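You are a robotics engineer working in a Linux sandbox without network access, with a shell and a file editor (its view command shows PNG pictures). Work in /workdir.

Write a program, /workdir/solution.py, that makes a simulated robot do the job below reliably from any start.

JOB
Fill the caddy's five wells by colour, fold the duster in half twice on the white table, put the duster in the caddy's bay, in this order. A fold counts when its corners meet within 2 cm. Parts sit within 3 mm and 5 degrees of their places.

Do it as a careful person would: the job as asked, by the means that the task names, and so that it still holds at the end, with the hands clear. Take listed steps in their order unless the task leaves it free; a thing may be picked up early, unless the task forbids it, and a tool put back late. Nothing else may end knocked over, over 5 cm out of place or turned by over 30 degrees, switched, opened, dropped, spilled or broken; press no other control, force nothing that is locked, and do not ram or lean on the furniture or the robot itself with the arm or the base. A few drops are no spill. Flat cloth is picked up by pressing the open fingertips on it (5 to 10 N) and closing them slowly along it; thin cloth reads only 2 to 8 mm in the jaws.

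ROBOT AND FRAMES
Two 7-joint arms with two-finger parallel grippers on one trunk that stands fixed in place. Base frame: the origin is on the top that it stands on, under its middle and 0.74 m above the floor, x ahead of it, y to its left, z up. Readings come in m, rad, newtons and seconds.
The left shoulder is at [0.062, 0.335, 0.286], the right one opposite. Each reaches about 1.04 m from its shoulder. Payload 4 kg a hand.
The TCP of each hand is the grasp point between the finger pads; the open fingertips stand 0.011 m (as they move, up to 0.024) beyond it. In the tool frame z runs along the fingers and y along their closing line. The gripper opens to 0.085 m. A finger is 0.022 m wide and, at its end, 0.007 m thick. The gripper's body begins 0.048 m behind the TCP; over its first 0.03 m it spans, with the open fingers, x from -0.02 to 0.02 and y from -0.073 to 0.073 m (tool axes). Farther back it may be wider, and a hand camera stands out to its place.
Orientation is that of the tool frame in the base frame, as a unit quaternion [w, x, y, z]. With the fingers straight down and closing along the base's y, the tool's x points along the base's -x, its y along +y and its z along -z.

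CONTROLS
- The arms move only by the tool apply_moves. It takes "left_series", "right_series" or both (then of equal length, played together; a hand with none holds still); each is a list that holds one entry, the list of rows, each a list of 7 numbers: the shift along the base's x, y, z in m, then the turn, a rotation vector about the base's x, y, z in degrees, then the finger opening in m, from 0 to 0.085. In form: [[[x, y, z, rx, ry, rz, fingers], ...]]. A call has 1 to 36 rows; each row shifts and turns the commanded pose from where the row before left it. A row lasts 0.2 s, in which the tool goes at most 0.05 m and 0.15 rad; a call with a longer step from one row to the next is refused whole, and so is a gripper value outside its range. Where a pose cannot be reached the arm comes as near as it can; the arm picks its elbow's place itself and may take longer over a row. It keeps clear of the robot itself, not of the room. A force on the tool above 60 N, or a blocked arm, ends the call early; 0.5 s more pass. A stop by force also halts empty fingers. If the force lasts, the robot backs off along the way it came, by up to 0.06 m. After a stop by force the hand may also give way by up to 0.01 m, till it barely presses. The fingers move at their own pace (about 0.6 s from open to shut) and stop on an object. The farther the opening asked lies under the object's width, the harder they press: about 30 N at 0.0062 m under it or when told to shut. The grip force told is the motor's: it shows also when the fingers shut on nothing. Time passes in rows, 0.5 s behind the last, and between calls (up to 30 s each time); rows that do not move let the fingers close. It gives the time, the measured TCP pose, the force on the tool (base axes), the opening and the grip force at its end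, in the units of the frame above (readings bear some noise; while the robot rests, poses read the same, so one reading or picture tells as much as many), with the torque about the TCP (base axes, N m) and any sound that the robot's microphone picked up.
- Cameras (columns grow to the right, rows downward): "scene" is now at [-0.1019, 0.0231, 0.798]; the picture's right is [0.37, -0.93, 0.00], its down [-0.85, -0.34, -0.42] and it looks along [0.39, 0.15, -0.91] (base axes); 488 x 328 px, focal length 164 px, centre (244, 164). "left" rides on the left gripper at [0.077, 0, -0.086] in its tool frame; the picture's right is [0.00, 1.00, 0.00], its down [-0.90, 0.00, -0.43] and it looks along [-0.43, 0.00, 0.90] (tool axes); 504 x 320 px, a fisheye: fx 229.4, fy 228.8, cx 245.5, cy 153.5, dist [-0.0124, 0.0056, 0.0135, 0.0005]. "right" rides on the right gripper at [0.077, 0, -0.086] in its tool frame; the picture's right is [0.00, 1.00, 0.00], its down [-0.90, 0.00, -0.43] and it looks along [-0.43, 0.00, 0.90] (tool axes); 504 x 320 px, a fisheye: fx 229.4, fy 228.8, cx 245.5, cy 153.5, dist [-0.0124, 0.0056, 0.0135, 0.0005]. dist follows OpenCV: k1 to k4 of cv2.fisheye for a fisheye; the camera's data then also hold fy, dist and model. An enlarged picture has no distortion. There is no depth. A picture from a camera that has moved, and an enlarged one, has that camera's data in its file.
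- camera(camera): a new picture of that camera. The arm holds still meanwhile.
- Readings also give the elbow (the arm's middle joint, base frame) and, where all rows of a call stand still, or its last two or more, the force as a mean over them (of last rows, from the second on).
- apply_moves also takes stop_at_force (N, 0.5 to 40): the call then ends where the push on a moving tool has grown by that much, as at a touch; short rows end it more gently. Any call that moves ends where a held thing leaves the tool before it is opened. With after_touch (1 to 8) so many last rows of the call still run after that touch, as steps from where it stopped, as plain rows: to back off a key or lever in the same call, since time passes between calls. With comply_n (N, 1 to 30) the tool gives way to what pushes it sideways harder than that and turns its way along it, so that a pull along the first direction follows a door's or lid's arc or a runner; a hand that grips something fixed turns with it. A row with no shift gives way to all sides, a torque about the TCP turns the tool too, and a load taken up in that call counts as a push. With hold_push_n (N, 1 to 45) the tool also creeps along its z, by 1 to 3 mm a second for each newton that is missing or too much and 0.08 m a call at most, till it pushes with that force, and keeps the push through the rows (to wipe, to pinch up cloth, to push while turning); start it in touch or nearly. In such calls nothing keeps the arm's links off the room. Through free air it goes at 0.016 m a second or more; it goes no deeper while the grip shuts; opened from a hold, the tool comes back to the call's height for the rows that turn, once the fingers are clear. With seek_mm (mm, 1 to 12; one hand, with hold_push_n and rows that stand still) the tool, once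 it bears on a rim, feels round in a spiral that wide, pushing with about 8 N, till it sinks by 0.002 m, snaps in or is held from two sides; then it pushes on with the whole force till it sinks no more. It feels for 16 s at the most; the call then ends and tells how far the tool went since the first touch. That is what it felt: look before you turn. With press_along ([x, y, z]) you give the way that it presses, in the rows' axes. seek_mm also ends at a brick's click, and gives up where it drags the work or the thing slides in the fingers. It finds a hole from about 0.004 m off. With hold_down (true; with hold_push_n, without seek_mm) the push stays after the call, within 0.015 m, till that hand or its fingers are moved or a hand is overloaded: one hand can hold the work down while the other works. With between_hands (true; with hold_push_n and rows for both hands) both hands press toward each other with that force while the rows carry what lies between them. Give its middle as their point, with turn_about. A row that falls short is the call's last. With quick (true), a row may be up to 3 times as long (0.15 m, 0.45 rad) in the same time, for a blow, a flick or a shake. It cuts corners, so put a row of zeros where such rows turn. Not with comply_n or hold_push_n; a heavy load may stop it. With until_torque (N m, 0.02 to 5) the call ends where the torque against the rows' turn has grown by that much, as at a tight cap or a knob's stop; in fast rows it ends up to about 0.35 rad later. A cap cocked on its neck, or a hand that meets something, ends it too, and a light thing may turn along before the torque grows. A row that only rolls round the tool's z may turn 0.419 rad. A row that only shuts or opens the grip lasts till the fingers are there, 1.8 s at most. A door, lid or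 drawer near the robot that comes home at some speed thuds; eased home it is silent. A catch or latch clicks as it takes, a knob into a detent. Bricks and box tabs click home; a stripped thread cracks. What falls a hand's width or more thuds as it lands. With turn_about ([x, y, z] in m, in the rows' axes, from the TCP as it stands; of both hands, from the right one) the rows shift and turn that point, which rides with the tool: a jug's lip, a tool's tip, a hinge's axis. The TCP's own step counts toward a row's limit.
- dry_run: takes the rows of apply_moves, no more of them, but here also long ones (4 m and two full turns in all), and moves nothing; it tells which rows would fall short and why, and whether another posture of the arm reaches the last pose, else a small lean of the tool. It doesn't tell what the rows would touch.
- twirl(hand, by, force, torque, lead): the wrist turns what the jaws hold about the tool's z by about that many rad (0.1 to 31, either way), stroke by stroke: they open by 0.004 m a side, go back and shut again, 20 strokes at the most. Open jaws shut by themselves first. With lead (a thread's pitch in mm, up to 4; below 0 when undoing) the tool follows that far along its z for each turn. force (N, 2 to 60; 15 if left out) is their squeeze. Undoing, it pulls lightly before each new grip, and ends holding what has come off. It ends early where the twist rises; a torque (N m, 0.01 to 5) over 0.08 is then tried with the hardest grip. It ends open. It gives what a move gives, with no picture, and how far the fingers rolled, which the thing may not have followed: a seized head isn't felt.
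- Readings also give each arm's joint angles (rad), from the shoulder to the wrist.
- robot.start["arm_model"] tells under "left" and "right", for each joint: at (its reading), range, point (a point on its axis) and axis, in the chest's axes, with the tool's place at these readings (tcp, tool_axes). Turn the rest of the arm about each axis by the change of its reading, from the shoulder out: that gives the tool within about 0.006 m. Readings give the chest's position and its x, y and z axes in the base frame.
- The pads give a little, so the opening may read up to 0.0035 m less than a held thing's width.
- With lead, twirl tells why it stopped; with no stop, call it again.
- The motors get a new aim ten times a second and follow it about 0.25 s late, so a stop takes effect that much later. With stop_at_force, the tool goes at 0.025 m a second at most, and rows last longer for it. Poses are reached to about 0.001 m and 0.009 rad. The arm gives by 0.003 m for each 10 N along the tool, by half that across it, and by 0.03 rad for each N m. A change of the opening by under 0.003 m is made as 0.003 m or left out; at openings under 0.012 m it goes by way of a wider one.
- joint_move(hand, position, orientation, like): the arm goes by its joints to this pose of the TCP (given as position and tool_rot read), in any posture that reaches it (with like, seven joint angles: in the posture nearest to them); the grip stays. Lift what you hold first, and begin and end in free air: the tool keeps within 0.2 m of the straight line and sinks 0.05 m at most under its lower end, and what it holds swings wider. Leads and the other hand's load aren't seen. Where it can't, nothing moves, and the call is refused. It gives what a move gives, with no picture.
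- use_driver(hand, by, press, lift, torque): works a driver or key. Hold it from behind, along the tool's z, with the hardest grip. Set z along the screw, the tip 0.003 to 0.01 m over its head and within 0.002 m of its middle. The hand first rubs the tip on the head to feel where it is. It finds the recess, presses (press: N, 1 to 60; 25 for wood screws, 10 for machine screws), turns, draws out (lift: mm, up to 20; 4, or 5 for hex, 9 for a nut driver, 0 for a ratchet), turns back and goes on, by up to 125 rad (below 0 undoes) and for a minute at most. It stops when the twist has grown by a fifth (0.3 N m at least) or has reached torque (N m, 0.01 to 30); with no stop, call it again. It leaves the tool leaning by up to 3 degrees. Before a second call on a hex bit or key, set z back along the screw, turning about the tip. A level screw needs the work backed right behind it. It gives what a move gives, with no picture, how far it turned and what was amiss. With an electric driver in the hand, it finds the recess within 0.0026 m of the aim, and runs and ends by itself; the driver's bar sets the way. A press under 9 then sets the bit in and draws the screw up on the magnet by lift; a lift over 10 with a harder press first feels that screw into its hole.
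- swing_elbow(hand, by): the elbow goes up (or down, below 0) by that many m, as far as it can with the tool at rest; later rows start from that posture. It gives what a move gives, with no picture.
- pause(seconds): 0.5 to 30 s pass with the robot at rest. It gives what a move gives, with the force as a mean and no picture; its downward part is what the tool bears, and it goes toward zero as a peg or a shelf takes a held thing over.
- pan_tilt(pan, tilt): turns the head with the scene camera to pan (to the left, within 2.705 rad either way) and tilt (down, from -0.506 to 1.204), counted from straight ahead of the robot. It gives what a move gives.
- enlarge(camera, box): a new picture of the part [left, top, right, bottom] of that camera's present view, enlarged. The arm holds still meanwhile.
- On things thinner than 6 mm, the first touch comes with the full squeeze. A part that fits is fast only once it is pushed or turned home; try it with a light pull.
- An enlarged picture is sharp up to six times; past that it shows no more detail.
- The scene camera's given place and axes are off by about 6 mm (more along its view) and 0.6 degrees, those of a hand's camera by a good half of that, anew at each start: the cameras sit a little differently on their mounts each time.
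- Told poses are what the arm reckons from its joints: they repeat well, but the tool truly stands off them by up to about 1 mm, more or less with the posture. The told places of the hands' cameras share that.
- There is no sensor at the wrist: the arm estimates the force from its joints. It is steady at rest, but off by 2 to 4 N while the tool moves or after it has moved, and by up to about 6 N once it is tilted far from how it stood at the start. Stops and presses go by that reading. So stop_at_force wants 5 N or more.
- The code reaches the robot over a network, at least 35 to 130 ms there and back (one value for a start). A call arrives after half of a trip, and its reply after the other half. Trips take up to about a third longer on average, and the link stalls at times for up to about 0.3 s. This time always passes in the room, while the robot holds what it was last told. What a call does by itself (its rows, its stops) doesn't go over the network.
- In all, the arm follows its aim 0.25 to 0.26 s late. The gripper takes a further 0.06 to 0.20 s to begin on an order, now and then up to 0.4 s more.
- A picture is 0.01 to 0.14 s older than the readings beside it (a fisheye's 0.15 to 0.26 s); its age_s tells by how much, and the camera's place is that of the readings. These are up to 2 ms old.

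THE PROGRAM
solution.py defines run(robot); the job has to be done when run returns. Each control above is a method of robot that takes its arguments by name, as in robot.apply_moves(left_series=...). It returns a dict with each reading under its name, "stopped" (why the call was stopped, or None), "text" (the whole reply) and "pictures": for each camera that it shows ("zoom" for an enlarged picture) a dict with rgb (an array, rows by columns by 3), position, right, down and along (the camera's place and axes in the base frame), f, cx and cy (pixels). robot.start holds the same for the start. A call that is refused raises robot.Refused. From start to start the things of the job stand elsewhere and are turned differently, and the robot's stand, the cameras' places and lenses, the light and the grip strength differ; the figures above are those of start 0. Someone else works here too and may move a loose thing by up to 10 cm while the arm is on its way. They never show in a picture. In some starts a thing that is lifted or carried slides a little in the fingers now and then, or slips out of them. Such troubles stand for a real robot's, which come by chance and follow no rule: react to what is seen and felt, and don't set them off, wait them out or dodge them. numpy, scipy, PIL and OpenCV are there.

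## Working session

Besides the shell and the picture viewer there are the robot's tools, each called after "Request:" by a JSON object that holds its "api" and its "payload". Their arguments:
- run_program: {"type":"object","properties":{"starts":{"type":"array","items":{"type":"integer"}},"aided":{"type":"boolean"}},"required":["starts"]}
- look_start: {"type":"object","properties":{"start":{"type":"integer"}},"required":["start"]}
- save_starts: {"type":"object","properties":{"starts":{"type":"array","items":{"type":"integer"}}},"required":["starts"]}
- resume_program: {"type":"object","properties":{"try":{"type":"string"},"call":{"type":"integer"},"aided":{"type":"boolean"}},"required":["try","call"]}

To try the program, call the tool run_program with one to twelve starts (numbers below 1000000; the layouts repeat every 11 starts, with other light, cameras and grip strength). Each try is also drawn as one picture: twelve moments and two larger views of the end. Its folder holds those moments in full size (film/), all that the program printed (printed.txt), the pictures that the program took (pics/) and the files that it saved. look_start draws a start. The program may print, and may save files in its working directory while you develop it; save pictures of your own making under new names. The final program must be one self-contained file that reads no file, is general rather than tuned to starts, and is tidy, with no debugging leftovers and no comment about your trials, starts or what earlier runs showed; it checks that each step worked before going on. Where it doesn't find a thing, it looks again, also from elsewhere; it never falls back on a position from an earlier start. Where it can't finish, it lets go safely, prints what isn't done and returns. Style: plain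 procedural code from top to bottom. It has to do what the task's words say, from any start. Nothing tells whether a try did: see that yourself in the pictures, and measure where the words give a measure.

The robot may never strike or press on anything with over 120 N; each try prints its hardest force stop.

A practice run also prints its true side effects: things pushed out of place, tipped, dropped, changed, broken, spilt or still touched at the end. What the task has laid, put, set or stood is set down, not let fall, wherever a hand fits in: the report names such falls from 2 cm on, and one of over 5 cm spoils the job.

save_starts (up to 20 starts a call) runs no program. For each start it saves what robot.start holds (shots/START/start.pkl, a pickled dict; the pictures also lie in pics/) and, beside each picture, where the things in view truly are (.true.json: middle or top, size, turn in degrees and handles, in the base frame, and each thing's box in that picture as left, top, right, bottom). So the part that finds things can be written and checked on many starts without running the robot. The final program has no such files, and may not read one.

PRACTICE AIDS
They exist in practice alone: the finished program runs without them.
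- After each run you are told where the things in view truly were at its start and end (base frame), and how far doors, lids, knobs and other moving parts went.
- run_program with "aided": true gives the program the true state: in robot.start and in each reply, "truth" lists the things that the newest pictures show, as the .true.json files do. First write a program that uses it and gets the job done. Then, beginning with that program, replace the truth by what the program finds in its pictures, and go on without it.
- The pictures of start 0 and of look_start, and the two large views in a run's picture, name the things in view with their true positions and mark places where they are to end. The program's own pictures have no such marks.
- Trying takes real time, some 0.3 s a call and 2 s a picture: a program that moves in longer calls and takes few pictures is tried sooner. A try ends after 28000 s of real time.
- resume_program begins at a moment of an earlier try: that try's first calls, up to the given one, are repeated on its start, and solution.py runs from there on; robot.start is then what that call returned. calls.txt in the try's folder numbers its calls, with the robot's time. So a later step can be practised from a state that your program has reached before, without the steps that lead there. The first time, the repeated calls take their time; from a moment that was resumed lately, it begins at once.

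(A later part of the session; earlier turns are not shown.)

```bash
cd /workdir; cat src/a_head.py src/b_arm.py src/c_see.py
```

```text
"""Fill the caddy's wells by colour, spread and fold the duster, lay it in the caddy's bay."""
import itertools

import cv2
import numpy as np
from scipy import ndimage, optimize
from scipy.spatial.transform import Rotation

HANDS = ("left", "right")
OPEN = 0.085
UP = np.array([0.0, 0.0, 1.0])

# What the program knows at the moment: the robot, its last readings and what it has seen.
S = {}


class Stuck(Exception):
    """A step that cannot be finished."""


def unit(v):
    v = np.asarray(v, float)
    return v / (np.linalg.norm(v) + 1e-12)


def wrap(deg):
    return (deg + 180.0) % 360.0 - 180.0


def heading(v):
    return np.degrees(np.arctan2(v[1], v[0]))


def toward(deg):
    return np.array([np.cos(np.radians(deg)), np.sin(np.radians(deg))])


def turned(points, turn):
    return points @ np.array([toward(turn), toward(turn + 90)])


def at(xy, z):
    return np.array([xy[0], xy[1], z], float)


def other(hand):
    return HANDS[1 - HANDS.index(hand)]


# ---------------------------------------------------------------- arms
# A pose is [x, y, z, yaw, lean, side, opening]: the camera's side of the tool faces the heading
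# yaw, the wrist leans that way by lean and sideways by side (degrees). Yaw is not wrapped, so that
# it also tells how the wrist is wound.

UPPER_ARM, FOREARM, WRIST_TO_TCP = 0.421, 0.314, 0.3095
CELL = 0.01
MAP_X, MAP_Y = np.arange(-0.3, 0.85, CELL), np.arange(-0.95, 0.96, CELL)
MAP = np.dstack(np.meshgrid(MAP_X, MAP_Y, indexing="ij"))
POST = [([0.01, 0, 0], [0.01, 0, 0.09], 0.05), ([0, 0, 0.1], [-0.08, 0, 0.7], 0.035)]


def make_pose(xy, z, yaw, lean=0.0, side=0.0, opening=OPEN):
    return np.array([xy[0], xy[1], z, yaw, lean, side, opening], float)


def changed(pose, shift=(0, 0, 0), z=None, opening=None):
    new = pose.copy()
    new[:len(shift)] += shift
    if z is not None:
        new[2] = z
    if opening is not None:
        new[6] = opening
    return new


def axes_of(pose):
    return Rotation.from_euler("ZYX", pose[..., 3:6], degrees=True).as_matrix() * [1.0, -1.0, -1.0]


def tipping(way, angle):
    """The turn that tips an upright tool so that its wrist leads along way."""
    return Rotation.from_rotvec(np.cross(UP, at(way, 0)) * np.radians(angle)).as_matrix()


def oriented(pose, axes):
    """The pose with the tool's axes replaced, its yaw wound as before."""
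    yaw, lean, side = Rotation.from_matrix(axes * [1, -1, -1]).as_euler("ZYX", degrees=True)
    return make_pose(pose, pose[2], pose[3] + wrap(yaw - pose[3]), lean, side, pose[6])


def wrist_of(pose):
    return pose[..., :3] - WRIST_TO_TCP * axes_of(pose)[..., 2]


def bearing(hand, pose):
    """Heading of the wrist as seen from the shoulder."""
    return heading(wrist_of(pose) - S["shoulder"][hand])


def wound(hand, pose):
    """The same pose with the yaw at which the wrist is wound least."""
    new = pose.copy()
    new[3] = bearing(hand, pose) + wrap(pose[3] - bearing(hand, pose))
    return new


def measured_axes(hand):
    w, x, y, z = S["now"][hand + "_tool_rot"]
    return Rotation.from_quat([x, y, z, w]).as_matrix()


def measured(hand):
    """The pose that the readings give, with the opening last asked."""
    pose = oriented(S["aim"][hand], measured_axes(hand))
    pose[:3] = S["now"][hand + "_position"]
    return pose


def resync(hand):
    """Takes the aim from the readings and the winding from the last joint."""
    pose = measured(hand)
    roll = np.degrees(S["now"][hand + "_joint angles"][6]) * (-1 if hand == "left" else 1)
    expected = bearing(hand, pose) + roll
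    pose[3] = expected + wrap(pose[3] - expected)
    S["aim"][hand] = pose


def posture(hand, poses):
    """Elbow, wrist and the room left to the joint limits (below 0: out of reach), elbow up."""
    poses = np.atleast_2d(poses)
    shoulder, axes, wrist = S["shoulder"][hand], axes_of(poses), wrist_of(poses)
    span = wrist - shoulder
    length, flat = np.linalg.norm(span, axis=1), np.hypot(span[:, 0], span[:, 1])
    cosine = (UPPER_ARM ** 2 + length ** 2 - FOREARM ** 2) / (2 * UPPER_ARM * length)
    rise = np.arctan2(span[:, 2], flat) + np.arccos(np.clip(cosine, -1, 1))
    out = span * [1, 1, 0] / flat[:, None]
    elbow = shoulder + UPPER_ARM * (out * np.cos(rise)[:, None] + UP * np.sin(rise)[:, None])
    forearm = (wrist - elbow) / FOREARM
    bent = np.arccos(np.clip(np.sum(forearm * axes[:, :, 2], axis=1), -1, 1))
    hinge = np.cross(forearm, axes[:, :, 2])
    outward = np.cross(axes[:, :, 2], hinge)
    roll = np.degrees(np.arctan2(np.sum(outward * axes[:, :, 1], axis=1), np.sum(outward * axes[:, :, 0], axis=1)))
    nominal = poses[:, 3] - heading(span.T)
    roll = np.radians(nominal + wrap(roll - nominal))
    room = np.min([(length - 0.255) * 5, (0.715 - length) * 5, (flat - 0.12) * 5, 1.97 - bent, bent - 0.2,
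                   2.85 - np.abs(roll)], axis=0)
    return elbow, wrist, room


def tool_balls(opening):
    """Balls (x, y, z, radius in the tool frame) that cover the fingers, the gripper and its camera."""
    finger, knuckle = opening / 2 + 0.004, 0.035 + opening * 0.25
    balls = [(0, s * finger, z, 0.011) for s in (-1, 1) for z in (0.012, -0.005)]
    balls += [(0, s * (finger + 0.008), -0.028, 0.015) for s in (-1, 1)]
    balls += [(0, s * knuckle, z, 0.02) for s in (-1, 0, 1) for z in (-0.068, -0.09)]
    balls += [(0.08, s * 0.012, -0.098, 0.024) for s in (-1, 1)] + [(0.05, 0, -0.13, 0.03)]
    balls += [(0, 0, z, 0.045) for z in (-0.12, -0.17, -0.22, -0.27, -0.31)]
    return np.array(balls)


def to_segment(points, a, b):
    a, b = np.asarray(a, float), np.asarray(b, float)
    along = np.sum((points - a) * (b - a), axis=-1) / (np.sum((b - a) ** 2, axis=-1) + 1e-12)
    return np.linalg.norm(points - a - np.clip(along, 0, 1)[..., None] * (b - a), axis=-1)


def balls_at(poses, load=0.0):
    """The tool's balls at poses; load is how far something in the jaws hangs below the TCP."""
    poses = np.atleast_2d(poses)
    balls = tool_balls(poses[:, 6].max())
    centres = poses[:, None, :3] + np.einsum("nij,kj->nki", axes_of(poses), balls[:, :3])
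    radii = balls[:, 3]
    if load:
        centres = np.concatenate([centres, poses[:, None, :3] - UP * (load - 0.02)], axis=1)
        radii = np.append(radii, 0.02)
    return centres, radii


def gap_to_robot(hand, poses, load=0.0):
    """For each pose, the arm's gap to the post, the arms' feet and its own upper arm."""
    centres, radii = balls_at(poses, load)
    elbow, wrist, _ = posture(hand, poses)
    shoulder = S["shoulder"][hand]
    parts = POST + [(s * [1, 1, 0], s, 0.052) for s in S["shoulder"].values()]
    gaps = [(to_segment(centres, a, b) - r - radii).min(1) for a, b, r in parts]
    gaps.append((to_segment(centres, shoulder, elbow[:, None]) - 0.05 - radii).min(1))
    links = np.concatenate([np.linspace(elbow, wrist, 6), np.linspace(elbow, shoulder, 6)])
    gaps += [to_segment(links, a, b).min(0) - r - 0.05 for a, b, r in POST]
    return np.min(gaps, axis=0)


def gap_between(poses):
    """The gap between the two arms, for each of the poses of both."""
    arms = []
    for hand in HANDS:
        centres, radii = balls_at(poses[hand])
        elbow, wrist, _ = posture(hand, poses[hand])
        links = np.concatenate([np.linspace(elbow, wrist, 6), np.linspace(elbow, S["shoulder"][hand], 7)])
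        arms.append((np.concatenate([centres, links.transpose(1, 0, 2)], axis=1), np.append(radii, [0.05] * 13)))
    (a, a_radii), (b, b_radii) = arms
    return (np.linalg.norm(a[:, :, None] - b[:, None], axis=3) - a_radii[:, None] - b_radii).min((1, 2))


def beside_things(poses, things, load):
    """The tool's balls, the things (x, y, radius, height) near them and the level gaps between them."""
    centres, radii = balls_at(poses, load)
    flat = centres[..., :2].reshape(-1, 2)
    things = np.vstack([things, [9, 9, 0, 0]])
    near = np.all((things[:, :2] > flat.min(0) - 0.12) & (things[:, :2] < flat.max(0) + 0.12), axis=1)
    things = things[near | (things[:, 0] == 9)]
    beside = np.hypot(centres[:, :, None, 0] - things[:, 0], centres[:, :, None, 1] - things[:, 1]) - things[:, 2]
    return centres, radii, things, np.maximum(beside, 0)


def gap_to_things(poses, things, load=0.0):
    """Least gap between the tool at poses and things."""
    centres, radii, things, beside = beside_things(poses, things, load)
    return (np.hypot(beside, np.maximum(centres[:, :, None, 2] - things[:, 3], 0)) - radii[:, None]).min()


def gap_to_table(poses):
    """Least height over the table of the gripper's body, its camera and the wrist."""
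    centres, radii = balls_at(poses)
    return (centres[:, 6:, 2] - radii[6:]).min()


def lowest_clear(poses, things, load, margins):
    """For each pose, the lowest z at which the tool passes over the things with the margin."""
    centres, radii, things, beside = beside_things(poses, things, load)
    over = (radii[None, :, None] + margins[:, None, None]) ** 2 - beside ** 2
    needed = np.where(over > 0, things[:, 3] + np.sqrt(np.maximum(over, 0)), -1).max(2)
    return (needed - centres[..., 2]).max(1) + poses[:, 2]


def fits(hand, poses, things, room=0.02, gap=0.01):
    """Whether the arm reaches all the poses without touching anything."""
    return (posture(hand, poses)[2].min() > room and gap_to_robot(hand, poses).min() > gap
            and gap_to_things(poses, things) > gap)


def line(start, end, step=0.04, turn=7.5):
    """Poses a row apart from start (left out) to end; the opening is set at once."""
    angle = np.degrees(Rotation.from_matrix(axes_of(start).T @ axes_of(end)).magnitude())
    angle = max(angle, np.abs(end - start)[3:6].max())
    count = max(1, int(np.ceil(max(np.linalg.norm((end - start)[:3]) / step, angle / turn) - 1e-6)))
    poses = np.linspace(start, end, count + 1)[1:]
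    poses[:, 6] = end[6]
    return poses


def through(start, stops, step=0.04):
    stops = [start] + list(stops)
    return np.concatenate([line(a, b, step) for a, b in zip(stops, stops[1:])])


def together(start, stops, step=0.02):
    """Poses a row apart for the hands in stops, which reach each stop at the same time."""
    paths = {hand: [] for hand in stops[0]}
    for stop in stops:
        count = max(len(line(start[hand], stop[hand], step)) for hand in paths)
        for hand in paths:
            paths[hand].append(np.linspace(changed(start[hand], opening=stop[hand][6]), stop[hand], count + 1)[1:])
        start = stop
    return {hand: np.concatenate(parts) for hand, parts in paths.items()}


def paced(poses, step, turn=0.135):
    """The way through poses (the first one left out), cut into rows of equal effort."""
    axes = axes_of(poses)
    turns = Rotation.from_matrix(axes[1:] @ axes[:-1].transpose(0, 2, 1)).magnitude()
    effort = np.maximum(np.linalg.norm(np.diff(poses[:, :3], axis=0), axis=1) / step, turns / turn)
    effort = np.concatenate([[0], np.cumsum(effort + 1e-9)])
    marks = np.linspace(0, effort[-1], int(np.ceil(effort[-1])) + 1)[1:]
    rows = np.array([np.interp(marks, effort, column) for column in poses.T]).T
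    rows[:, 6] = poses[-1, 6]
    return rows


def rows_of(start, poses):
    chain = np.vstack([start, poses])
    axes = axes_of(chain)
    turns = Rotation.from_matrix(axes[1:] @ axes[:-1].transpose(0, 2, 1)).as_rotvec(degrees=True)
    return np.hstack([np.diff(chain[:, :3], axis=0), turns, np.clip(chain[1:, 6:], 0, OPEN)]).tolist()


def in_reach(hand, poses):
    """Asks the robot whether it can follow the poses from where the hand stands."""
    keep = np.unique(np.round(np.linspace(0, len(poses) - 1, min(len(poses), 36))).astype(int))
    try:
        reply = S["robot"].dry_run(**{hand + "_series": [rows_of(S["aim"][hand], poses[keep])]})
    except S["robot"].Refused:
        return False
    return "fall short" not in reply["text"]


def play(paths, **options):
    """Plays the poses of one or both hands; tells whether they got to the end."""
    count = max(len(poses) for poses in paths.values())
    paths = {hand: np.vstack([poses] + [poses[-1]] * (count - len(poses))) for hand, poses in paths.items()}
    calls = -(-count // 36)
    for part in np.array_split(np.arange(count), calls):
        series = {hand + "_series": [rows_of(S["aim"][hand], poses[part])] for hand, poses in paths.items()}
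        S["now"] = S["robot"].apply_moves(**series, **options)
        arrived = not S["now"]["stopped"]
        for hand, poses in paths.items():
            S["aim"][hand] = poses[part[-1]].copy()
            off = np.abs(measured(hand) - S["aim"][hand])
            missed = off[:3].max() > 0.008 or off[3:6].max() > 3
            if S["now"]["stopped"] or missed or "hold_push_n" in options:
                S["aim"][hand] = measured(hand)
            arrived = arrived and not missed
        if not arrived:
            return False
    return True


def move(hand, *stops, step=0.04, **options):
    return play({hand: through(S["aim"][hand], stops, step)}, **options)


def move_together(*stops, step=0.02, **options):
    return play(together(S["aim"], stops, step), **options)


def grip(hand, opening):
    return move(hand, changed(S["aim"][hand], opening=opening))


def width(hand):
    return S["now"][hand + "_width"]


def rest(seconds=0.5):
    S["now"] = S["robot"].pause(seconds=seconds)


def route(hand, start, goal, shape, things, load, least):
    """A clear way round the shoulder, as low as may be, or None; shape bends it and twists the tool."""
    shoulder = S["shoulder"][hand][:2]
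    a, b = start[:2] - shoulder, goal[:2] - shoulder
    t = np.linspace(0, 1, 31)
    bump = np.sin(np.pi * t)
    radius = np.linalg.norm(a) * (1 - t) + np.linalg.norm(b) * t + bump * (shape[0] * (1 - t) + shape[1] * t)
    poses = np.linspace(start, goal, len(t))
    poses[:, :2] = shoulder + radius[:, None] * toward(heading(a) * (1 - t) + heading(b) * t).T
    poses[:, 3] += bump * shape[2]
    poses[:, 6] = max(start[6], goal[6], width(hand))
    ease = np.minimum(1, 5 * bump)
    z = np.maximum(lowest_clear(poses, things, load, 0.003 + 0.019 * ease), least)
    z[[0, -1]] = np.maximum(z[[0, -1]], [start[2], goal[2]])
    run = np.concatenate([[0], np.cumsum(np.linalg.norm(np.diff(poses[:, :2], axis=0), axis=1))])
    for _ in range(12):
        poses[:, 2] = (ndimage.maximum_filter1d(z, 3) - np.abs(run[:, None] - run) * (1.0 if load else 0.4)).max(1)
        if poses[:, 2].max() > 0.5:
            return None
        tight = (posture(hand, poses)[2] < 0.03 * ease - 0.03) | (gap_to_robot(hand, poses, load) < 0.022 * ease - 0.01)
        if not tight[1:-1].any():
            apart = gap_between({hand: poses, other(hand): S["aim"][other(hand)]}) > 0.025 * ease - 0.01
            return np.vstack([start, poses, goal]) if apart[1:-1].all() else None
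        z = np.where(tight, poses[:, 2] + 0.025, z)
    return None


def travel(hand, goal, load=0.0, least=0.1, step=0.042, things=None):
    """Takes the hand to goal by a clear way; a load is kept low over open table. Tells if it got there."""
    start = S["aim"][hand]
    things = obstacles() if things is None else things
    far = np.linalg.norm(goal[:2] - start[:2]) > 0.1
    bends = (0.0, -0.14, -0.07, 0.07, 0.14) if load and far else (0.0,)
    ways = []
    for shapes in (itertools.product(bends, bends, (0, -50, 50) if load and far else (0,)),
                   ((b, b, twist) for b in (0.0, -0.08, 0.08, 0.16) for twist in (0, -45, 45))):
        for shape in shapes:
            poses = route(hand, start, goal, shape, things, load, least)
            if poses is not None:
                poses = paced(poses, step, 0.1 if load else 0.135)
                ways.append((len(poses) + (drop_risk(poses, load) if load else 0), poses))
        if ways and (load or min(way[1][:, 2].max() for way in ways) < max(start[2], goal[2]) + 0.08):
            break
    for _, poses in sorted(ways, key=lambda way: way[0])[:5]:
        if in_reach(hand, poses):
            return play({hand: poses})
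    return False


def parked(hand):
    s = 1 if hand == "left" else -1
    return make_pose(S["shoulder"][hand][:2] + 0.3 * toward(60 * s), 0.38, 75 * s, -10, opening=S["aim"][hand][6])


def unwind(hand, goal):
    """Goes by the joints to goal, elbow up and wrist unwound."""
    x, y, z, w = Rotation.from_matrix(axes_of(goal)).as_quat()
    s = -1 if hand == "left" else 1
    first = s * np.radians(bearing(hand, goal))
    S["now"] = S["robot"].joint_move(hand=hand, position=goal[:3].tolist(), orientation=[w, x, y, z],
                                     like=[first, 0.2, 0, 1.5, 0, 1.4, s * np.radians(goal[3]) - first])
    resync(hand)


def park(*hands):
    """Takes the hands up and aside, out of the head camera's view of the table's middle."""
    for hand in hands:
        goal = parked(hand)
        if np.abs(S["aim"][hand] - goal)[:3].max() < 0.01:
            continue
        if abs(S["now"][hand + "_joint angles"][2]) < 0.5 and travel(hand, goal, least=0.14):
            continue
        now = S["aim"][hand]
        move(hand, changed(now, z=max(now[2], 0.4)), changed(now, (min(0, 0.38 - now[0]), 0), z=0.41))
        try:
            unwind(hand, goal)
        except S["robot"].Refused:
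            if not travel(hand, goal):
                raise Stuck(f"the {hand} arm can't get out of the way")


# ---------------------------------------------------------------- cameras and colours

HUES = {"purple": 262, "yellow": 49, "green": 130, "red": 0, "blue": 220, "orange": 25}
HUE_SPREAD = {"purple": 22, "yellow": 12, "green": 35, "red": 12, "blue": 18, "orange": 14}


def camera_pose(pic):
    """Place and axes (rows: right, down, along) of a picture's camera, with its mount's correction."""
    axes = np.array([pic["right"], pic["down"], pic["along"]], float)
    fix = S["mount"][pic["camera"]]
    return pic["position"] + fix[:3] @ axes, Rotation.from_rotvec(fix[3:]).as_matrix() @ axes


def bend(pic, theta):
    k = pic["dist"]
    t2 = theta * theta
    return theta * (1 + t2 * (k[0] + t2 * (k[1] + t2 * (k[2] + t2 * k[3]))))


def project(pic, points):
    """Pixels (column, row) of points given in the base frame."""
    place, axes = pic["pose"]
    c = (np.asarray(points, float) - place) @ axes.T
    if pic.get("model") == "fisheye":
        r = np.hypot(c[..., 0], c[..., 1]) + 1e-12
        scale = bend(pic, np.minimum(np.arctan2(r, c[..., 2]), 1.5)) / r
    else:
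        scale = 1 / np.maximum(c[..., 2], 1e-6)
    return c[..., :2] * scale[..., None] * [pic["f"], pic.get("fy", pic["f"])] + pic["middle"]


def rays(pic, pixels):
    """Unit directions in the base frame of the lines of sight through pixels."""
    m = (np.asarray(pixels, float) - pic["middle"]) / [pic["f"], pic.get("fy", pic["f"])]
    r = np.linalg.norm(m, axis=-1) + 1e-12
    theta = np.arctan(r)
    if pic.get("model") == "fisheye":
        theta = r.copy()
        for _ in range(6):
            theta = theta * r / bend(pic, theta)
    d = np.concatenate([m * (np.sin(theta) / r)[..., None], np.cos(theta)[..., None]], axis=-1)
    return d @ pic["pose"][1]


def on_level(pic, pixels, z):
    """Where the lines of sight through pixels meet the level z."""
    d, place = rays(pic, pixels), pic["pose"][0]
    return place + d * ((z - place[2]) / np.minimum(d[..., 2], -1e-3))[..., None]


def sample(image, pixels, outside=0.0):
    return ndimage.map_coordinates(image, [pixels[..., 1], pixels[..., 0]], order=1, cval=outside)


def prepare(pic, camera):
    """Adds to a picture its corrected pose and its white-balanced hue, saturation and value."""
    pic = dict(pic, camera=camera, middle=np.array([pic["cx"], pic["cy"]]) - 0.5)
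    pic["pose"] = camera_pose(pic)
    rgb = cv2.GaussianBlur(pic["rgb"].astype(np.float32), (0, 0), 0.6) + 1
    top = rgb.max(2)
    pale = 1 - rgb.min(2) / top < 0.25
    if camera not in S["white"] and pale.sum() > 500:
        white = np.median(rgb[pale & (top >= np.percentile(top[pale], 60))], axis=0)
        S["white"][camera] = white / white.mean()
    pic["balanced"] = (rgb / S["white"].get(camera, 1.0) / 255).astype(np.float32)
    pic["hsv"] = cv2.cvtColor(pic["balanced"], cv2.COLOR_RGB2HSV)
    return pic


def colour_map(pic, colour):
    """How much each pixel is of the colour, from 0 to 1."""
    if colour not in pic:
        h, s, v = np.moveaxis(pic["hsv"], 2, 0)
        near = np.clip(2.5 * (1.2 - np.abs(wrap(h - HUES[colour])) / HUE_SPREAD[colour]), 0, 1)
        pale = {"orange": 0.42, "yellow": 0.3, "green": 0.1}.get(colour, 0.17)
        dark = 0.14 if colour == "yellow" else 0.06
        pic[colour] = near * np.clip((s - pale) / 0.17, 0, 1) * np.clip((v - dark) / 0.06, 0, 1)
    return pic[colour]


def look(camera, points=None):
    """A new picture; with points, an enlarged one of the part of the view that holds them."""
    if points is None:
        return prepare(S["robot"].camera(camera=camera)["pictures"][camera], camera)
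    lens = S["lens"][camera]
    place, axes = camera_pose(lens)
    if camera != "scene":
        turn = measured_axes(camera) @ lens["tool"].T
        place, axes = S["now"][camera + "_position"] + turn @ (place - lens["tcp"]), axes @ turn.T
    pixels = project(dict(lens, pose=(place, axes)), np.reshape(points, (-1, 3)))
    size = np.array(lens["rgb"].shape[1::-1])
    low, high = np.clip(pixels.min(0), 0, size - 40), np.clip(pixels.max(0), 40, size)
    middle, half = (low + high) / 2, np.maximum(high - low, 40) / 2
    box = np.concatenate([np.maximum(middle - half, 0), np.minimum(middle + half, size)])
    reply = S["robot"].enlarge(camera=camera, box=[int(round(edge)) for edge in box])
    return prepare(reply["pictures"]["zoom"], camera)


def around(xy, reach, low=0.0, high=0.0):
    """Points on the rims of an upright cylinder."""
    ring = np.asarray(xy)[:2] + reach * toward(np.arange(0, 360, 15)).T
    return np.array([at(p, z) for z in (low, high) for p in ring])


def from_above(pic, image, places, z=0.0, outside=0.0):
    """What image shows at places (an array of x, y) on the level z."""
    points = np.concatenate([places, np.full(places.shape[:-1] + (1,), z)], axis=-1)
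    return sample(image, project(pic, points), outside)


def square(middle, reach, cell):
    steps = np.arange(-reach, reach + cell / 2, cell)
    return np.dstack(np.meshgrid(middle[0] + steps, middle[1] + steps, indexing="ij"))


def climb(score, start, steps):
    """The parameters near start at which score is highest."""
    start, steps = np.asarray(start, float), np.asarray(steps, float)
    simplex = np.vstack([np.zeros(len(start)), np.eye(len(start))])
    best = optimize.minimize(lambda u: -score(start + u * steps), simplex[0], method="Nelder-Mead",
                             options={"initial_simplex": simplex, "xatol": 0.02, "fatol": 1e-3})
    return start + best.x * steps, -best.fun


def calibrate(camera, sightings):
    """Corrects a camera's mount from sightings (picture, pixel, key, z, place or None)."""
    keys = sorted({key for _, _, key, _, place in sightings if place is None})
    first = [next(on_level(p, pixel, z)[:2] for p, pixel, k, z, _ in sightings if k == key) for key in keys]
    prior = np.array([0.006] * 3 + [0.01] * 3) * (1.0 if camera == "scene" else 0.6)

    def misses(u):
        S["mount"][camera] = u[:6]
        out = [u[:6] / prior]
        for pic, pixel, key, z, place in sightings:
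            pic["pose"] = camera_pose(pic)
            place = u[6:].reshape(-1, 2)[keys.index(key)] if place is None else place
            out.append((on_level(pic, pixel, z)[:2] - place) / 0.0007)
        return np.concatenate(out)

    start = np.concatenate([S["mount"][camera]] + first)
    best = optimize.least_squares(misses, start, loss="soft_l1" if keys else "cauchy", f_scale=3.0, x_scale=0.001).x
    misses(best)
    return dict(zip(keys, best[6:].reshape(-1, 2)))


def view(hand, target, distance, slant, turns):
    """Brings the hand's camera to look at target, slant off the vertical, from the first turn that fits."""
    outward = heading(np.asarray(target[:2]) - S["shoulder"][hand][:2])
    for turn in turns:
        pose = make_pose((0, 0), 0, outward + turn, slant - 18.0)
        eye = target + distance * at(toward(pose[3]) * np.sin(np.radians(slant)), np.cos(np.radians(slant)))
        pose[:3] = eye - axes_of(pose) @ [0.077, 0, -0.086]
        pose = wound(hand, pose)
        if fits(hand, pose, obstacles(), gap=0.02):
            park(other(hand))
            if travel(hand, pose):
                rest()
                return True
    return False
```

```bash
cd /workdir; cat src/g_duster.py src/h_cloth.py
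```

```text
# ---------------------------------------------------------------- seeing the duster

SIDE = 0.309
FINE = 0.001


def left_of(way):
    return np.array([-way[1], way[0]])


def duster_patch(pic, places, z):
    """Which of the places belong to the largest orange patch on the table."""
    orange = (from_above(pic, colour_map(pic, "orange"), places, z) > 0.5) & (places[..., 0] < S["edge"] + 0.01)
    labels, count = ndimage.label(orange)
    if not count:
        return orange
    return ndimage.binary_fill_holes(labels == 1 + np.argmax(np.bincount(labels[orange])[1:]))


def map_duster(pic, spots, z):
    """What the picture shows round the spots, seen from above: places, the duster's patch and its shade."""
    low, high = spots.min(0) - 0.04, spots.max(0) + 0.04
    places = np.dstack(np.meshgrid(np.arange(low[0], high[0], FINE), np.arange(low[1], high[1], FINE), indexing="ij"))
    shade = np.log(from_above(pic, pic["balanced"][..., 1], places, z, 1.0) + 0.02).astype(np.float32)
    return {"pic": pic, "places": places, "patch": duster_patch(pic, places, z), "shade": shade}


def see_duster(z=0.002):
    """Maps the duster with the head's camera, or with a hand's where that can't see it."""
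    for hand, place in [("scene", None)] + [(h, (0.2, y)) for y in (0, 0.3, -0.3) for h in HANDS]:
        if hand == "scene" or view(hand, at(place, 0), 0.45, 10, (0, 40, -40)):
            wide = look(hand, [[x, y, 0] for x in (-0.15, 0.65) for y in (-0.6, 0.6)] if hand == "scene" else None)
            spots = MAP[duster_patch(wide, MAP, z)]
            if len(spots) > 50:
                close = look(hand, [around(spot, 0.03, z, z) for spot in spots[::5]])
                return map_duster(close, spots, z)
    raise Stuck("the duster was not found on the table")


def nudged(image, shift):
    """The map as seen shift (in cells) further on."""
    return cv2.warpAffine(image, np.array([[1, 0, -shift[1]], [0, 1, -shift[0]]], float), image.shape[::-1],
                          borderMode=cv2.BORDER_REPLICATE)


def along_line(image, way, first, last):
    """The map's mean from first to last cells along way."""
    steps = np.arange(first, last + 1, 2)
    return sum(nudged(image, way * step) for step in steps) / len(steps)


def read_map(seen, image, spots):
    return ndimage.map_coordinates(image, np.moveaxis((spots - seen["places"][0, 0]) / FINE, -1, 0), order=1, mode="nearest")


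def free_depth(seen, tip, inward):
    """How far in from a corner's tip the cloth lies smooth."""
    depths = np.arange(0.018, 0.08, 0.002)
    spots = tip + depths[:, None, None] * inward + np.linspace(-0.006, 0.006, 5)[:, None] * left_of(inward)
    shade = read_map(seen, ndimage.gaussian_filter(seen["shade"], 1.5), spots)
    rough = np.abs(shade - np.median(shade[:4])).max(1) > 0.2
    return depths[np.argmax(rough)] if rough.any() else depths[-1]


def find_corners(seen):
    """The duster's corners that show, where two dark hems end at a right angle, the clearest first."""
    shade, patch = ndimage.gaussian_filter(seen["shade"], 0.8), seen["patch"].astype(np.float32)
    turns = np.arange(0, 360, 10)
    arms = np.zeros((2, len(turns)) + patch.shape, np.float32)
    for k, turn in enumerate(turns):
        way = toward(turn)
        across = left_of(way) * 5.5
        inner, outer = nudged(shade, across) - shade, nudged(shade, -across) - shade
        hem = np.clip(np.minimum(np.minimum(inner, outer + 0.08), 0.95 - inner) / 0.28, 0, 1) * patch * nudged(patch, across)
        for side, sign in enumerate((1, -1)):
            beyond = along_line(hem, sign * way, -15, -7)
            arms[side, (k + side * 18) % 36] = along_line(hem, sign * way, 7, 25) - 0.5 * beyond
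    scores = np.array([np.minimum(arms[0], np.roll(arms[1], -spread, axis=0)) - 0.04 * abs(spread - 9) for spread in (8, 9, 10)])
    best = scores.max((0, 1))
    corners = []
    for i, j in np.argwhere((best == ndimage.maximum_filter(best, 21)) & (best > 0.45)):
        spread, k = np.unravel_index(np.argmax(scores[:, :, i, j]), scores.shape[:2])
        inward = toward(turns[k] + 40 + 5 * spread)
        tip = seen["places"][i, j] - 0.0035 * inward
        outside = np.round([i, j] + 11 * toward(heading(inward) + np.array([-110, 110, 180])).T).astype(int)
        bare = 1 - patch[tuple(np.clip(outside, 0, np.array(patch.shape) - 1).T)].mean()
        if all(np.linalg.norm(tip - corner["tip"]) > 0.01 for corner in corners):
            corners.append({"tip": tip, "inward": inward, "clear": best[i, j], "bare": bare, "depth": free_depth(seen, tip, inward)})
    return sorted(corners, key=lambda corner: -corner["clear"])


def outline_of(seen):
    """The points of the duster's outline, the way into the cloth at each, and which lie on the dark hem."""
    contours, _ = cv2.findContours(seen["patch"].astype(np.uint8), cv2.RETR_EXTERNAL, cv2.CHAIN_APPROX_NONE)
    outline = seen["places"][0, 0] + max(contours, key=len)[:, 0, ::-1] * FINE
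    inward = toward(heading((np.roll(outline, -8, axis=0) - np.roll(outline, 8, axis=0)).T) + 90).T
    shades = [read_map(seen, seen["shade"], outline + depth * inward) for depth in (0.002, 0.01)]
    return outline, inward, ndimage.median_filter(shades[1] - shades[0], 9, mode="wrap") > 0.22


def four_corners(seen, hemmed=False):
    """Where the sides of a four-sided patch meet, anticlockwise: the tip and the ways to the next and the last corner.

    With hemmed, only the hem counts as a side. A corner whose sides don't show is None.
    """
    outline, inward, hem = outline_of(seen)
    box = cv2.boxPoints(cv2.minAreaRect((outline * 1000).astype(np.float32))).astype(float) / 1000
    box = box[np.argsort(heading((box - box.mean(0)).T))]
    corners = []
    for k, rough in enumerate(box):
        sides, lines = [box[k - 3] - rough, box[k - 1] - rough], []
        for side, across in (sides, sides[::-1]):
            along, off = (outline - rough) @ unit(side), (outline - rough) @ unit(across)
            near = (along > 0.025) & (along < 0.48 * np.linalg.norm(side)) & (off < 0.045) & (inward @ unit(across) > 0.9)
            points = outline[near & (hem | (not hemmed))]
            if len(points) > 0.14 * np.linalg.norm(side) / FINE:
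                fit = cv2.fitLine((points * 1000).astype(np.float32), cv2.DIST_HUBER, 0, 0.01, 0.01).ravel().astype(float)
                lines.append((fit[:2] * np.sign(fit[:2] @ side), fit[2:] / 1000))
        if len(lines) < 2 or abs(lines[0][0] @ lines[1][0]) > 0.4:
            corners.append(None)
            continue
        tip = np.linalg.solve([left_of(way) for way, _ in lines], [left_of(way) @ point for way, point in lines])
        corners.append({"tip": tip, "ways": [way for way, _ in lines]})
    return corners


def edge_middles(seen):
    """For each edge of a duster that lies nearly flat, its middle and the way in from there, or None.

    The middle is measured from each corner from which the hem runs smooth, with no second layer near.
    """
    outline, inward, hem = outline_of(seen)
    corners, middles = four_corners(seen, hemmed=True), []
    shade, steps = ndimage.gaussian_filter(seen["shade"], 2), np.arange(0.075, 0.246, 0.004)
    for k in range(4):
        marks = []
        for corner, side in ((corners[k], 0), (corners[k - 3], 1)):
            if corner is not None:
                way = corner["ways"][side]
                spots, across = corner["tip"] + steps[:, None] * way, left_of(way) * (1 - 2 * side)
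                half = spots[steps < 0.19]
                if (read_map(seen, seen["patch"] * 1.0, spots + 0.02 * across).min() > 0.5
                        and np.linalg.norm(half[:, None] - outline[hem], axis=2).min(1).max() < 0.009
                        and np.ptp(read_map(seen, shade, half + 0.018 * across)) < 0.3):
                    marks.append(corner["tip"] + SIDE / 2 * way)
        if not marks or np.linalg.norm(marks[0] - marks[-1]) > 0.018:
            middles.append(None)
            continue
        near = np.argsort(np.linalg.norm(outline - np.mean(marks, axis=0), axis=1))[:30]
        middles.append({"spot": outline[near].mean(0), "inward": unit(inward[near].mean(0)), "marks": len(marks)})
    return middles


def creases_of(seen):
    """The pairs of facing edge middles by which the duster can be folded, the surest first."""
    middles = edge_middles(seen)
    pairs = [(a, b) for a, b in zip(middles, middles[2:])
             if a and b and 0.28 < np.linalg.norm(a["spot"] - b["spot"]) < 0.32 and a["inward"] @ b["inward"] < -0.95]
    return sorted(pairs, key=lambda pair: abs(pair[0]["inward"][0]) - pair[0]["marks"] - pair[1]["marks"])


def sides_of(corners):
    return np.linalg.norm(np.roll(corners, -1, axis=0) - corners, axis=1)


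def share_open(seen):
    return seen["patch"].sum() * (FINE / SIDE) ** 2


def unmoved(seen):
    """Whether the head's camera shows no cloth beside the place where the duster was seen."""
    if seen["pic"]["camera"] != "scene":
        return True
    spots = seen["places"][seen["patch"]][::400]
    places = square(spots.mean(0), 0.33, 0.002)
    pic = look("scene", [around(spot, 0.07) for spot in spots])
    now, before = (from_above(p, colour_map(p, "orange"), places, 0.002) > 0.5 for p in (pic, seen["pic"]))
    value = from_above(pic, pic["hsv"][..., 2], places, 0.002)
    now &= value > 0.5 * np.median(value[before])
    new = now & ~ndimage.binary_dilation(before, iterations=2) & (places[..., 0] < S["edge"] - 0.005)
    new &= ndimage.binary_propagation(now & before, mask=now)
    trace("unmoved", new.sum(), now.sum())
    return new.sum() < 60


def folded_corners(seen, way):
    """The corners of the folded duster, anticlockwise, first the two of the side that faces way; None if it isn't four-sided."""
    corners = four_corners(seen)
    if None in corners:
        return None
    tips = np.array([corner["tip"] for corner in corners])
    return np.roll(tips, -np.argmax((tips + np.roll(tips, -1, axis=0)) @ way), axis=0)


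# ---------------------------------------------------------------- pinching and laying cloth

# Ways of laying hanging cloth. stops: how far before their end the hands pass, how high, and how far
# they are tipped ahead. The cloth ends from behind to ahead of the hands and half to either side.
KITE = dict(stops=((-0.37, 0.44, 0), (-0.35, 0.4, 0), (0, 0.05, 0)), behind=0.38, ahead=0.03, half=0.07, overhang=-0.06, ease=45)
SHEET = dict(stops=((-0.33, 0.34, 0), (-0.32, 0.31, 0), (-0.265, 0.275, 0), (-0.16, 0.165, 0), (-0.06, 0.065, 0), (0, 0.036, 0)),
             behind=0.285, ahead=0.025, half=0.155, overhang=0.1, ease=30)
STRIP = dict(stops=((-0.2, 0.2, 0), (-0.19, 0.175, 0), (-0.13, 0.145, 0), (-0.07, 0.1, 0), (-0.03, 0.05, 0), (0, 0.032, 0)),
             behind=0.15, ahead=0.01, half=0.155, overhang=0.05, ease=15)
PACK = dict(stops=((-0.23, 0.195, 20), (-0.22, 0.17, 20), (-0.16, 0.14, 25), (-0.1, 0.095, 35), (-0.06, 0.058, 40),
                   (-0.035, 0.041, 45), (0, 0.041, 45)), behind=0.155, ahead=0.01, half=0.08, overhang=0.05, ease=0)
EASINGS = np.array(sorted(itertools.product(range(-30, 31, 10), repeat=2), key=lambda tilt: np.hypot(*tilt)))
LEEWAY = 0.012 * toward(np.arange(0, 360, 90)).T  # how far from its planned place cloth may come to lie
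FOUR_LAYERS, EIGHT_LAYERS = 0.0035, 0.0046  # the least that the jaws read on them
TIPS = 0.0225  # how far the half-shut fingertips stand beyond the TCP


def fingertips(pose):
    return pose[..., :2] + TIPS * axes_of(pose)[..., :2, 2]


def eased(hand, pose, most):
    """The pose, tilted about the fingertips as little as the arm needs, or None; on the table the jaws stay level."""
    tilts = EASINGS[(np.hypot(*EASINGS.T) <= most) & ((EASINGS[:, 1] == 0) | (pose[2] > 0.045))]
    poses = np.tile(pose, (len(tilts), 1))
    poses[:, 4:6] += tilts
    poses[:, :2] += fingertips(pose) - fingertips(poses)
    poses = poses[posture(hand, poses)[2] > 0.04][:12]
    good = poses[gap_to_robot(hand, poses) > 0.012] if len(poses) else poses
    return good[0] if len(good) else None


def passable(paths, things):
    """Whether the hands can follow the paths, clear of things and of each other."""
    return (all(fits(hand, poses, things, 0.0, 0.005) for hand, poses in paths.items())
            and (len(paths) < 2 or gap_between(paths).min() > 0.005))


def pinch_poses(hand, spot, closing, opening, slack=0):
    """The poses in which the hand can pinch at spot, closing along that heading or slack beside it."""
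    poses = []
    for turn, off in itertools.product((90, -90), sorted({-slack, 0, slack})):
        pose = eased(hand, wound(hand, make_pose(spot, 0.025, closing + turn + off, opening=opening)), 20)
        if pose is not None and fits(hand, np.array([pose, changed(pose, z=0.1)]), obstacles(duster=False), 0.0):
            poses.append(pose)
    return poses


def pinch_choices(*pinches, slack=0):
    """All ways in which the hands can make the pinches (spot, closing, opening), one each."""
    choices = []
    for hands in itertools.permutations(HANDS, len(pinches)):
        poses = [pinch_poses(hand, *pinch, slack) for hand, pinch in zip(hands, pinches)]
        choices += [dict(zip(hands, choice)) for choice in itertools.product(*poses)]
    return [grips for grips in choices if len(grips) < 2 or gap_between(grips).min() > 0.015]


def carried(grips, place, turn, way, tilt, ease):
    """The grips moved as one, their middle to place, turned and tipped; None if they can't get there."""
    middle = np.mean([pose[:3] for pose in grips.values()], axis=0)
    turning = tipping(way, tilt) @ Rotation.from_euler("z", turn, degrees=True).as_matrix()
    moved = {}
    for hand, pose in grips.items():
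        new = oriented(changed(pose, (0, 0, 0, turn), opening=0.0), turning @ axes_of(pose))
        new[:3] = place + turning @ (pose[:3] - middle)
        moved[hand] = eased(hand, new, ease)
        if moved[hand] is None:
            return None
    return moved


def spanned(grips, span):
    """The grips of both hands, moved apart until their fingertips are span from each other."""
    apart = fingertips(grips["left"]) - fingertips(grips["right"])
    shift = (unit(apart) * span - apart) / 2
    return {"left": changed(grips["left"], shift), "right": changed(grips["right"], -shift)}


def in_cloths_way():
    """What the cloth has to keep clear of on the table, as rows (x, y, radius)."""
    things = obstacles(duster=False)
    feet = [[0.01, 0, 0.055]] + [[*shoulder[:2], 0.07] for shoulder in S["shoulder"].values()]
    return np.vstack([feet, things[:, :3] + np.outer(things[:, 3] > 0.1, [0, 0, 0.03])])


def places_to_lay(lay, way):
    """Where the hands may end so that the cloth lies on the open table, and what each place costs."""
    things = in_cloths_way()[:, None]
    middles = np.array(list(itertools.product(np.arange(0.15, 0.5, 0.015), np.arange(-0.24, 0.25, 0.03))))
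    ends = middles + way * (lay["behind"] - lay["ahead"]) / 2
    along, across = (things[..., :2] - ends) @ way, np.abs((things[..., :2] - ends) @ left_of(way))
    good = np.ones(len(ends), bool)
    for behind, gap, overhang in ((lay["behind"], 0.025, -0.008), (-lay["stops"][0][0], 0.0, lay["overhang"])):
        beyond = np.maximum(np.maximum(-behind - along, along - lay["ahead"]), 0)
        good &= (np.hypot(beyond, np.maximum(across - lay["half"], 0)) - things[..., 2]).min(0) > gap
        good &= ends[:, 0] + max(way[0] * lay["ahead"], -way[0] * behind) + lay["half"] * abs(way[1]) < S["edge"] + overhang
    return ends[good], np.linalg.norm(middles[good] - [min(S["edge"] - 0.175, 0.4), 0], axis=1)


def plan_lay(choices, leads, lay, liked, suits=lambda stop, way: True):
    """Picks grips among the choices and the stops by which they lay the cloth on the table, or None.

    leads are the headings, as the cloth is held now, that may go first; liked(grips) are the best to lay along;
    suits(last stop, way) tells whether the work can go on from where the cloth would then lie.
    """
    options = []
    for direction in range(-180, 180, 15):
        ends, costs = places_to_lay(lay, toward(direction))
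        for grips, lead in itertools.product(choices, leads):
            turn = wrap(direction - lead)
            winding = max(abs(pose[3] - bearing(hand, pose)) + 2 * abs(pose[4]) for hand, pose in grips.items())
            cost = 0.0004 * abs(turn) + 0.0002 * winding + 0.002 * np.abs(wrap(direction - np.array(liked(grips)))).min()
            options += [(cost + extra, grips, turn, toward(direction), end) for end, extra in zip(ends, costs)]
    things, top = obstacles(duster=False), lay["stops"][0][1]
    for cost, grips, turn, way, end in sorted(options, key=lambda option: option[0])[:4000]:
        stops = []
        for back, z, tilt in lay["stops"][::-1]:
            stops.insert(0, carried(grips, at(end + back * way, z), turn, way, tilt, lay["ease"]))
            if stops[0] is None:
                break
        else:
            middle = np.mean([pose[:3] for pose in grips.values()], axis=0)
            stops.insert(0, carried(grips, at(middle, max(middle[2], min(top, 0.3))), 0, way, 0, lay["ease"]))
            if stops[0] is not None and suits(stops[-1], way) and passable(together(grips, stops, 0.05), things):
                trace("plan", cost, turn, way, end, {hand: pose[3:6] for hand, pose in grips.items()})
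                return {"grips": grips, "stops": stops, "way": way, "lead": toward(heading(way) - turn)}
    trace("no plan", len(choices), len(options))
    return None


def holding(*hands):
    return all(S["aim"][hand][6] == 0 and width(hand) > 0.0006 for hand in hands)


def touch(grips, seen):
    """Sets the fingertips on the cloth in the poses, if it still lies as seen; tells whether they stand there."""
    for hand, pose in grips.items():
        if not travel(hand, changed(pose, z=0.1), things=obstacles(duster=False)):
            return False
    if not move_together({hand: changed(pose, z=0.075) for hand, pose in grips.items()}) or (seen and not unmoved(seen)):
        return False
    move_together({hand: changed(pose, z=0.045) for hand, pose in grips.items()})
    for hand in grips:
        move(hand, changed(S["aim"][hand], z=0.005), step=0.004, stop_at_force=5)
    return True


def pinch(grips, seen, push=7):
    """Pinches the cloth in the poses, if it still lies as seen; tells whether the jaws hold it."""
    if not touch(grips, seen):
        return False
    wide = max(pose[6] for pose in grips.values())
    openings = [wide, wide, *np.arange(wide, 0.015, -0.008), 0]
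    play({hand: np.array([changed(S["aim"][hand], opening=opening) for opening in openings]) for hand in grips},
         hold_push_n=push, press_along=[0, 0, -1])
    rest()
    trace("pinched", [(hand, measured(hand)[2], width(hand)) for hand in grips])
    return holding(*grips)


def spread_fingers(shifts, opening, push):
    """Opens the pressed fingers on the cloth while the hands shift, and lifts them off."""
    shares = np.append([0] * 4, np.linspace(0, 1, 17))
    play({hand: np.array([changed(S["aim"][hand], share * shift, opening=max(S["aim"][hand][6], share * opening)) for share in shares])
          for hand, shift in shifts.items()}, hold_push_n=push, press_along=[0, 0, -1])
    move_together({hand: changed(S["aim"][hand], z=0.08) for hand in shifts})


def iron(seen, corners):
    """Smooths out what pinches have left in the corners: pressed fingers spread along each diagonal, then across it."""
    def effort(grips):
        return sum(np.abs(pose - S["aim"][hand])[:6] @ [300, 300, 0, 1, 3, 3] for hand, pose in grips.items())

    for inset, turn, slide in ((0.066, 0, 0.036), (0.036, 90, 0.0)):
        spots = [(corner["tip"] + inset * corner["inward"], heading(corner["inward"]) + turn, 0.08) for corner in corners]
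        choices = pinch_choices(*spots, slack=20)
        if not choices:
            for corner in corners if len(corners) > 1 and not turn else ():
                iron(seen, [corner])
                park(*HANDS)
            return
        grips = {hand: changed(pose, opening=0.004) for hand, pose in min(choices, key=effort).items()}
        if not touch(grips, None if turn else seen):
            return
        spread_fingers({hand: -slide * corner["inward"] for hand, corner in zip(grips, corners)}, 0.08, 10)


def slide(seen, corners, suits):
    """Slides the folded duster under pressed fingers to the nearest place whose corners suit; gives its turn, or None."""
    middle, things = corners.mean(0), in_cloths_way()

    def moved(place, turn, share=1.0):
        return middle + share * (place - middle) + turned(corners - middle, share * turn)

    def clear(tips):
        return tips[:, 0].max() < S["edge"] - 0.015 and all(
            (to_segment(things[:, :2], a, b) - things[:, 2]).min() > 0 for a, b in zip(tips, np.roll(tips, 1, axis=0)))

    places = np.array(list(itertools.product(np.arange(0.2, 0.5, 0.02), np.arange(-0.21, 0.28, 0.03))))
    for place, turn in sorted(itertools.product(places, range(-180, 180, 15)),
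                              key=lambda goal: np.linalg.norm(goal[0] - middle) + 0.001 * abs(goal[1])):
        if not (all(clear(moved(place, turn, share)) for share in (1, 0.8, 0.6))
                and all(suits(moved(place, turn) + shift) for shift in LEEWAY)):
            continue
        for hand in sorted(HANDS, key=lambda hand: abs(np.linalg.norm(S["shoulder"][hand][:2] - (place + middle) / 2) - 0.42)):
            yaw = heading((place + middle) / 2 - S["shoulder"][hand][:2])
            start, end = make_pose(middle, 0.02, yaw - turn / 2, opening=0.08), make_pose(place, 0.02, yaw + turn / 2, opening=0.08)
            if passable({hand: line(start, end)}, obstacles(duster=False)):
                trace("slide", hand, middle, place, turn)
                if not touch({hand: start}, seen):
                    return 0
                start = S["aim"][hand]
                play({hand: np.vstack([start, line(start, changed(end, z=start[2]), 0.012, 5.5)])}, hold_push_n=5, press_along=[0, 0, -1])
                move(hand, changed(S["aim"][hand], z=0.09))
                return S["aim"][hand][3] - start[3]
    return None


def follow(plan):
    """Lifts the cloth and lays it by the plan; tells whether it is still held at the end."""
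    done = move_together(*plan["stops"][:2], step=0.025)
    rest()
    done = done and holding(*plan["grips"]) and move_together(*plan["stops"][2:], step=0.018)
    rest()
    trace("laid", done, [width(hand) for hand in plan["grips"]])
    return done and holding(*plan["grips"])


def let_go(*hands, opening=0.022):
    """Opens the jaws and draws the hands back along their fingers."""
    play({hand: np.array([changed(S["aim"][hand], opening=max(opening, S["aim"][hand][6]))] * 3) for hand in hands})
    move_together({hand: changed(S["aim"][hand], -0.07 * axes_of(S["aim"][hand])[:, 2]) for hand in hands})


def kite_headings(grips):
    return [90 if "left" in grips else -90]


def put_down():
    """Gets the duster out of the hands, laid on the table, and the arms out of the way."""
    rest()
    held = sorted((hand for hand in HANDS if holding(hand)), key=lambda hand: S["aim"][hand][0])
    for hand in HANDS:
        now = S["aim"][hand]
        if hand not in held[:1] and now[2] < 0.35:
            let_go(hand)
        elif hand not in held[:1]:
            grip(hand, 0.03)
    if held:
        hand = held[0]
        if S["aim"][hand][2] > 0.07:
            park(other(hand))
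            plan = plan_lay([{hand: S["aim"][hand]}], range(0, 360, 45), KITE, kite_headings)
            if plan is None or not follow(plan):
                move(hand, changed(S["aim"][hand], z=0.06), stop_at_force=10)
        let_go(hand)
    park(*HANDS)
```

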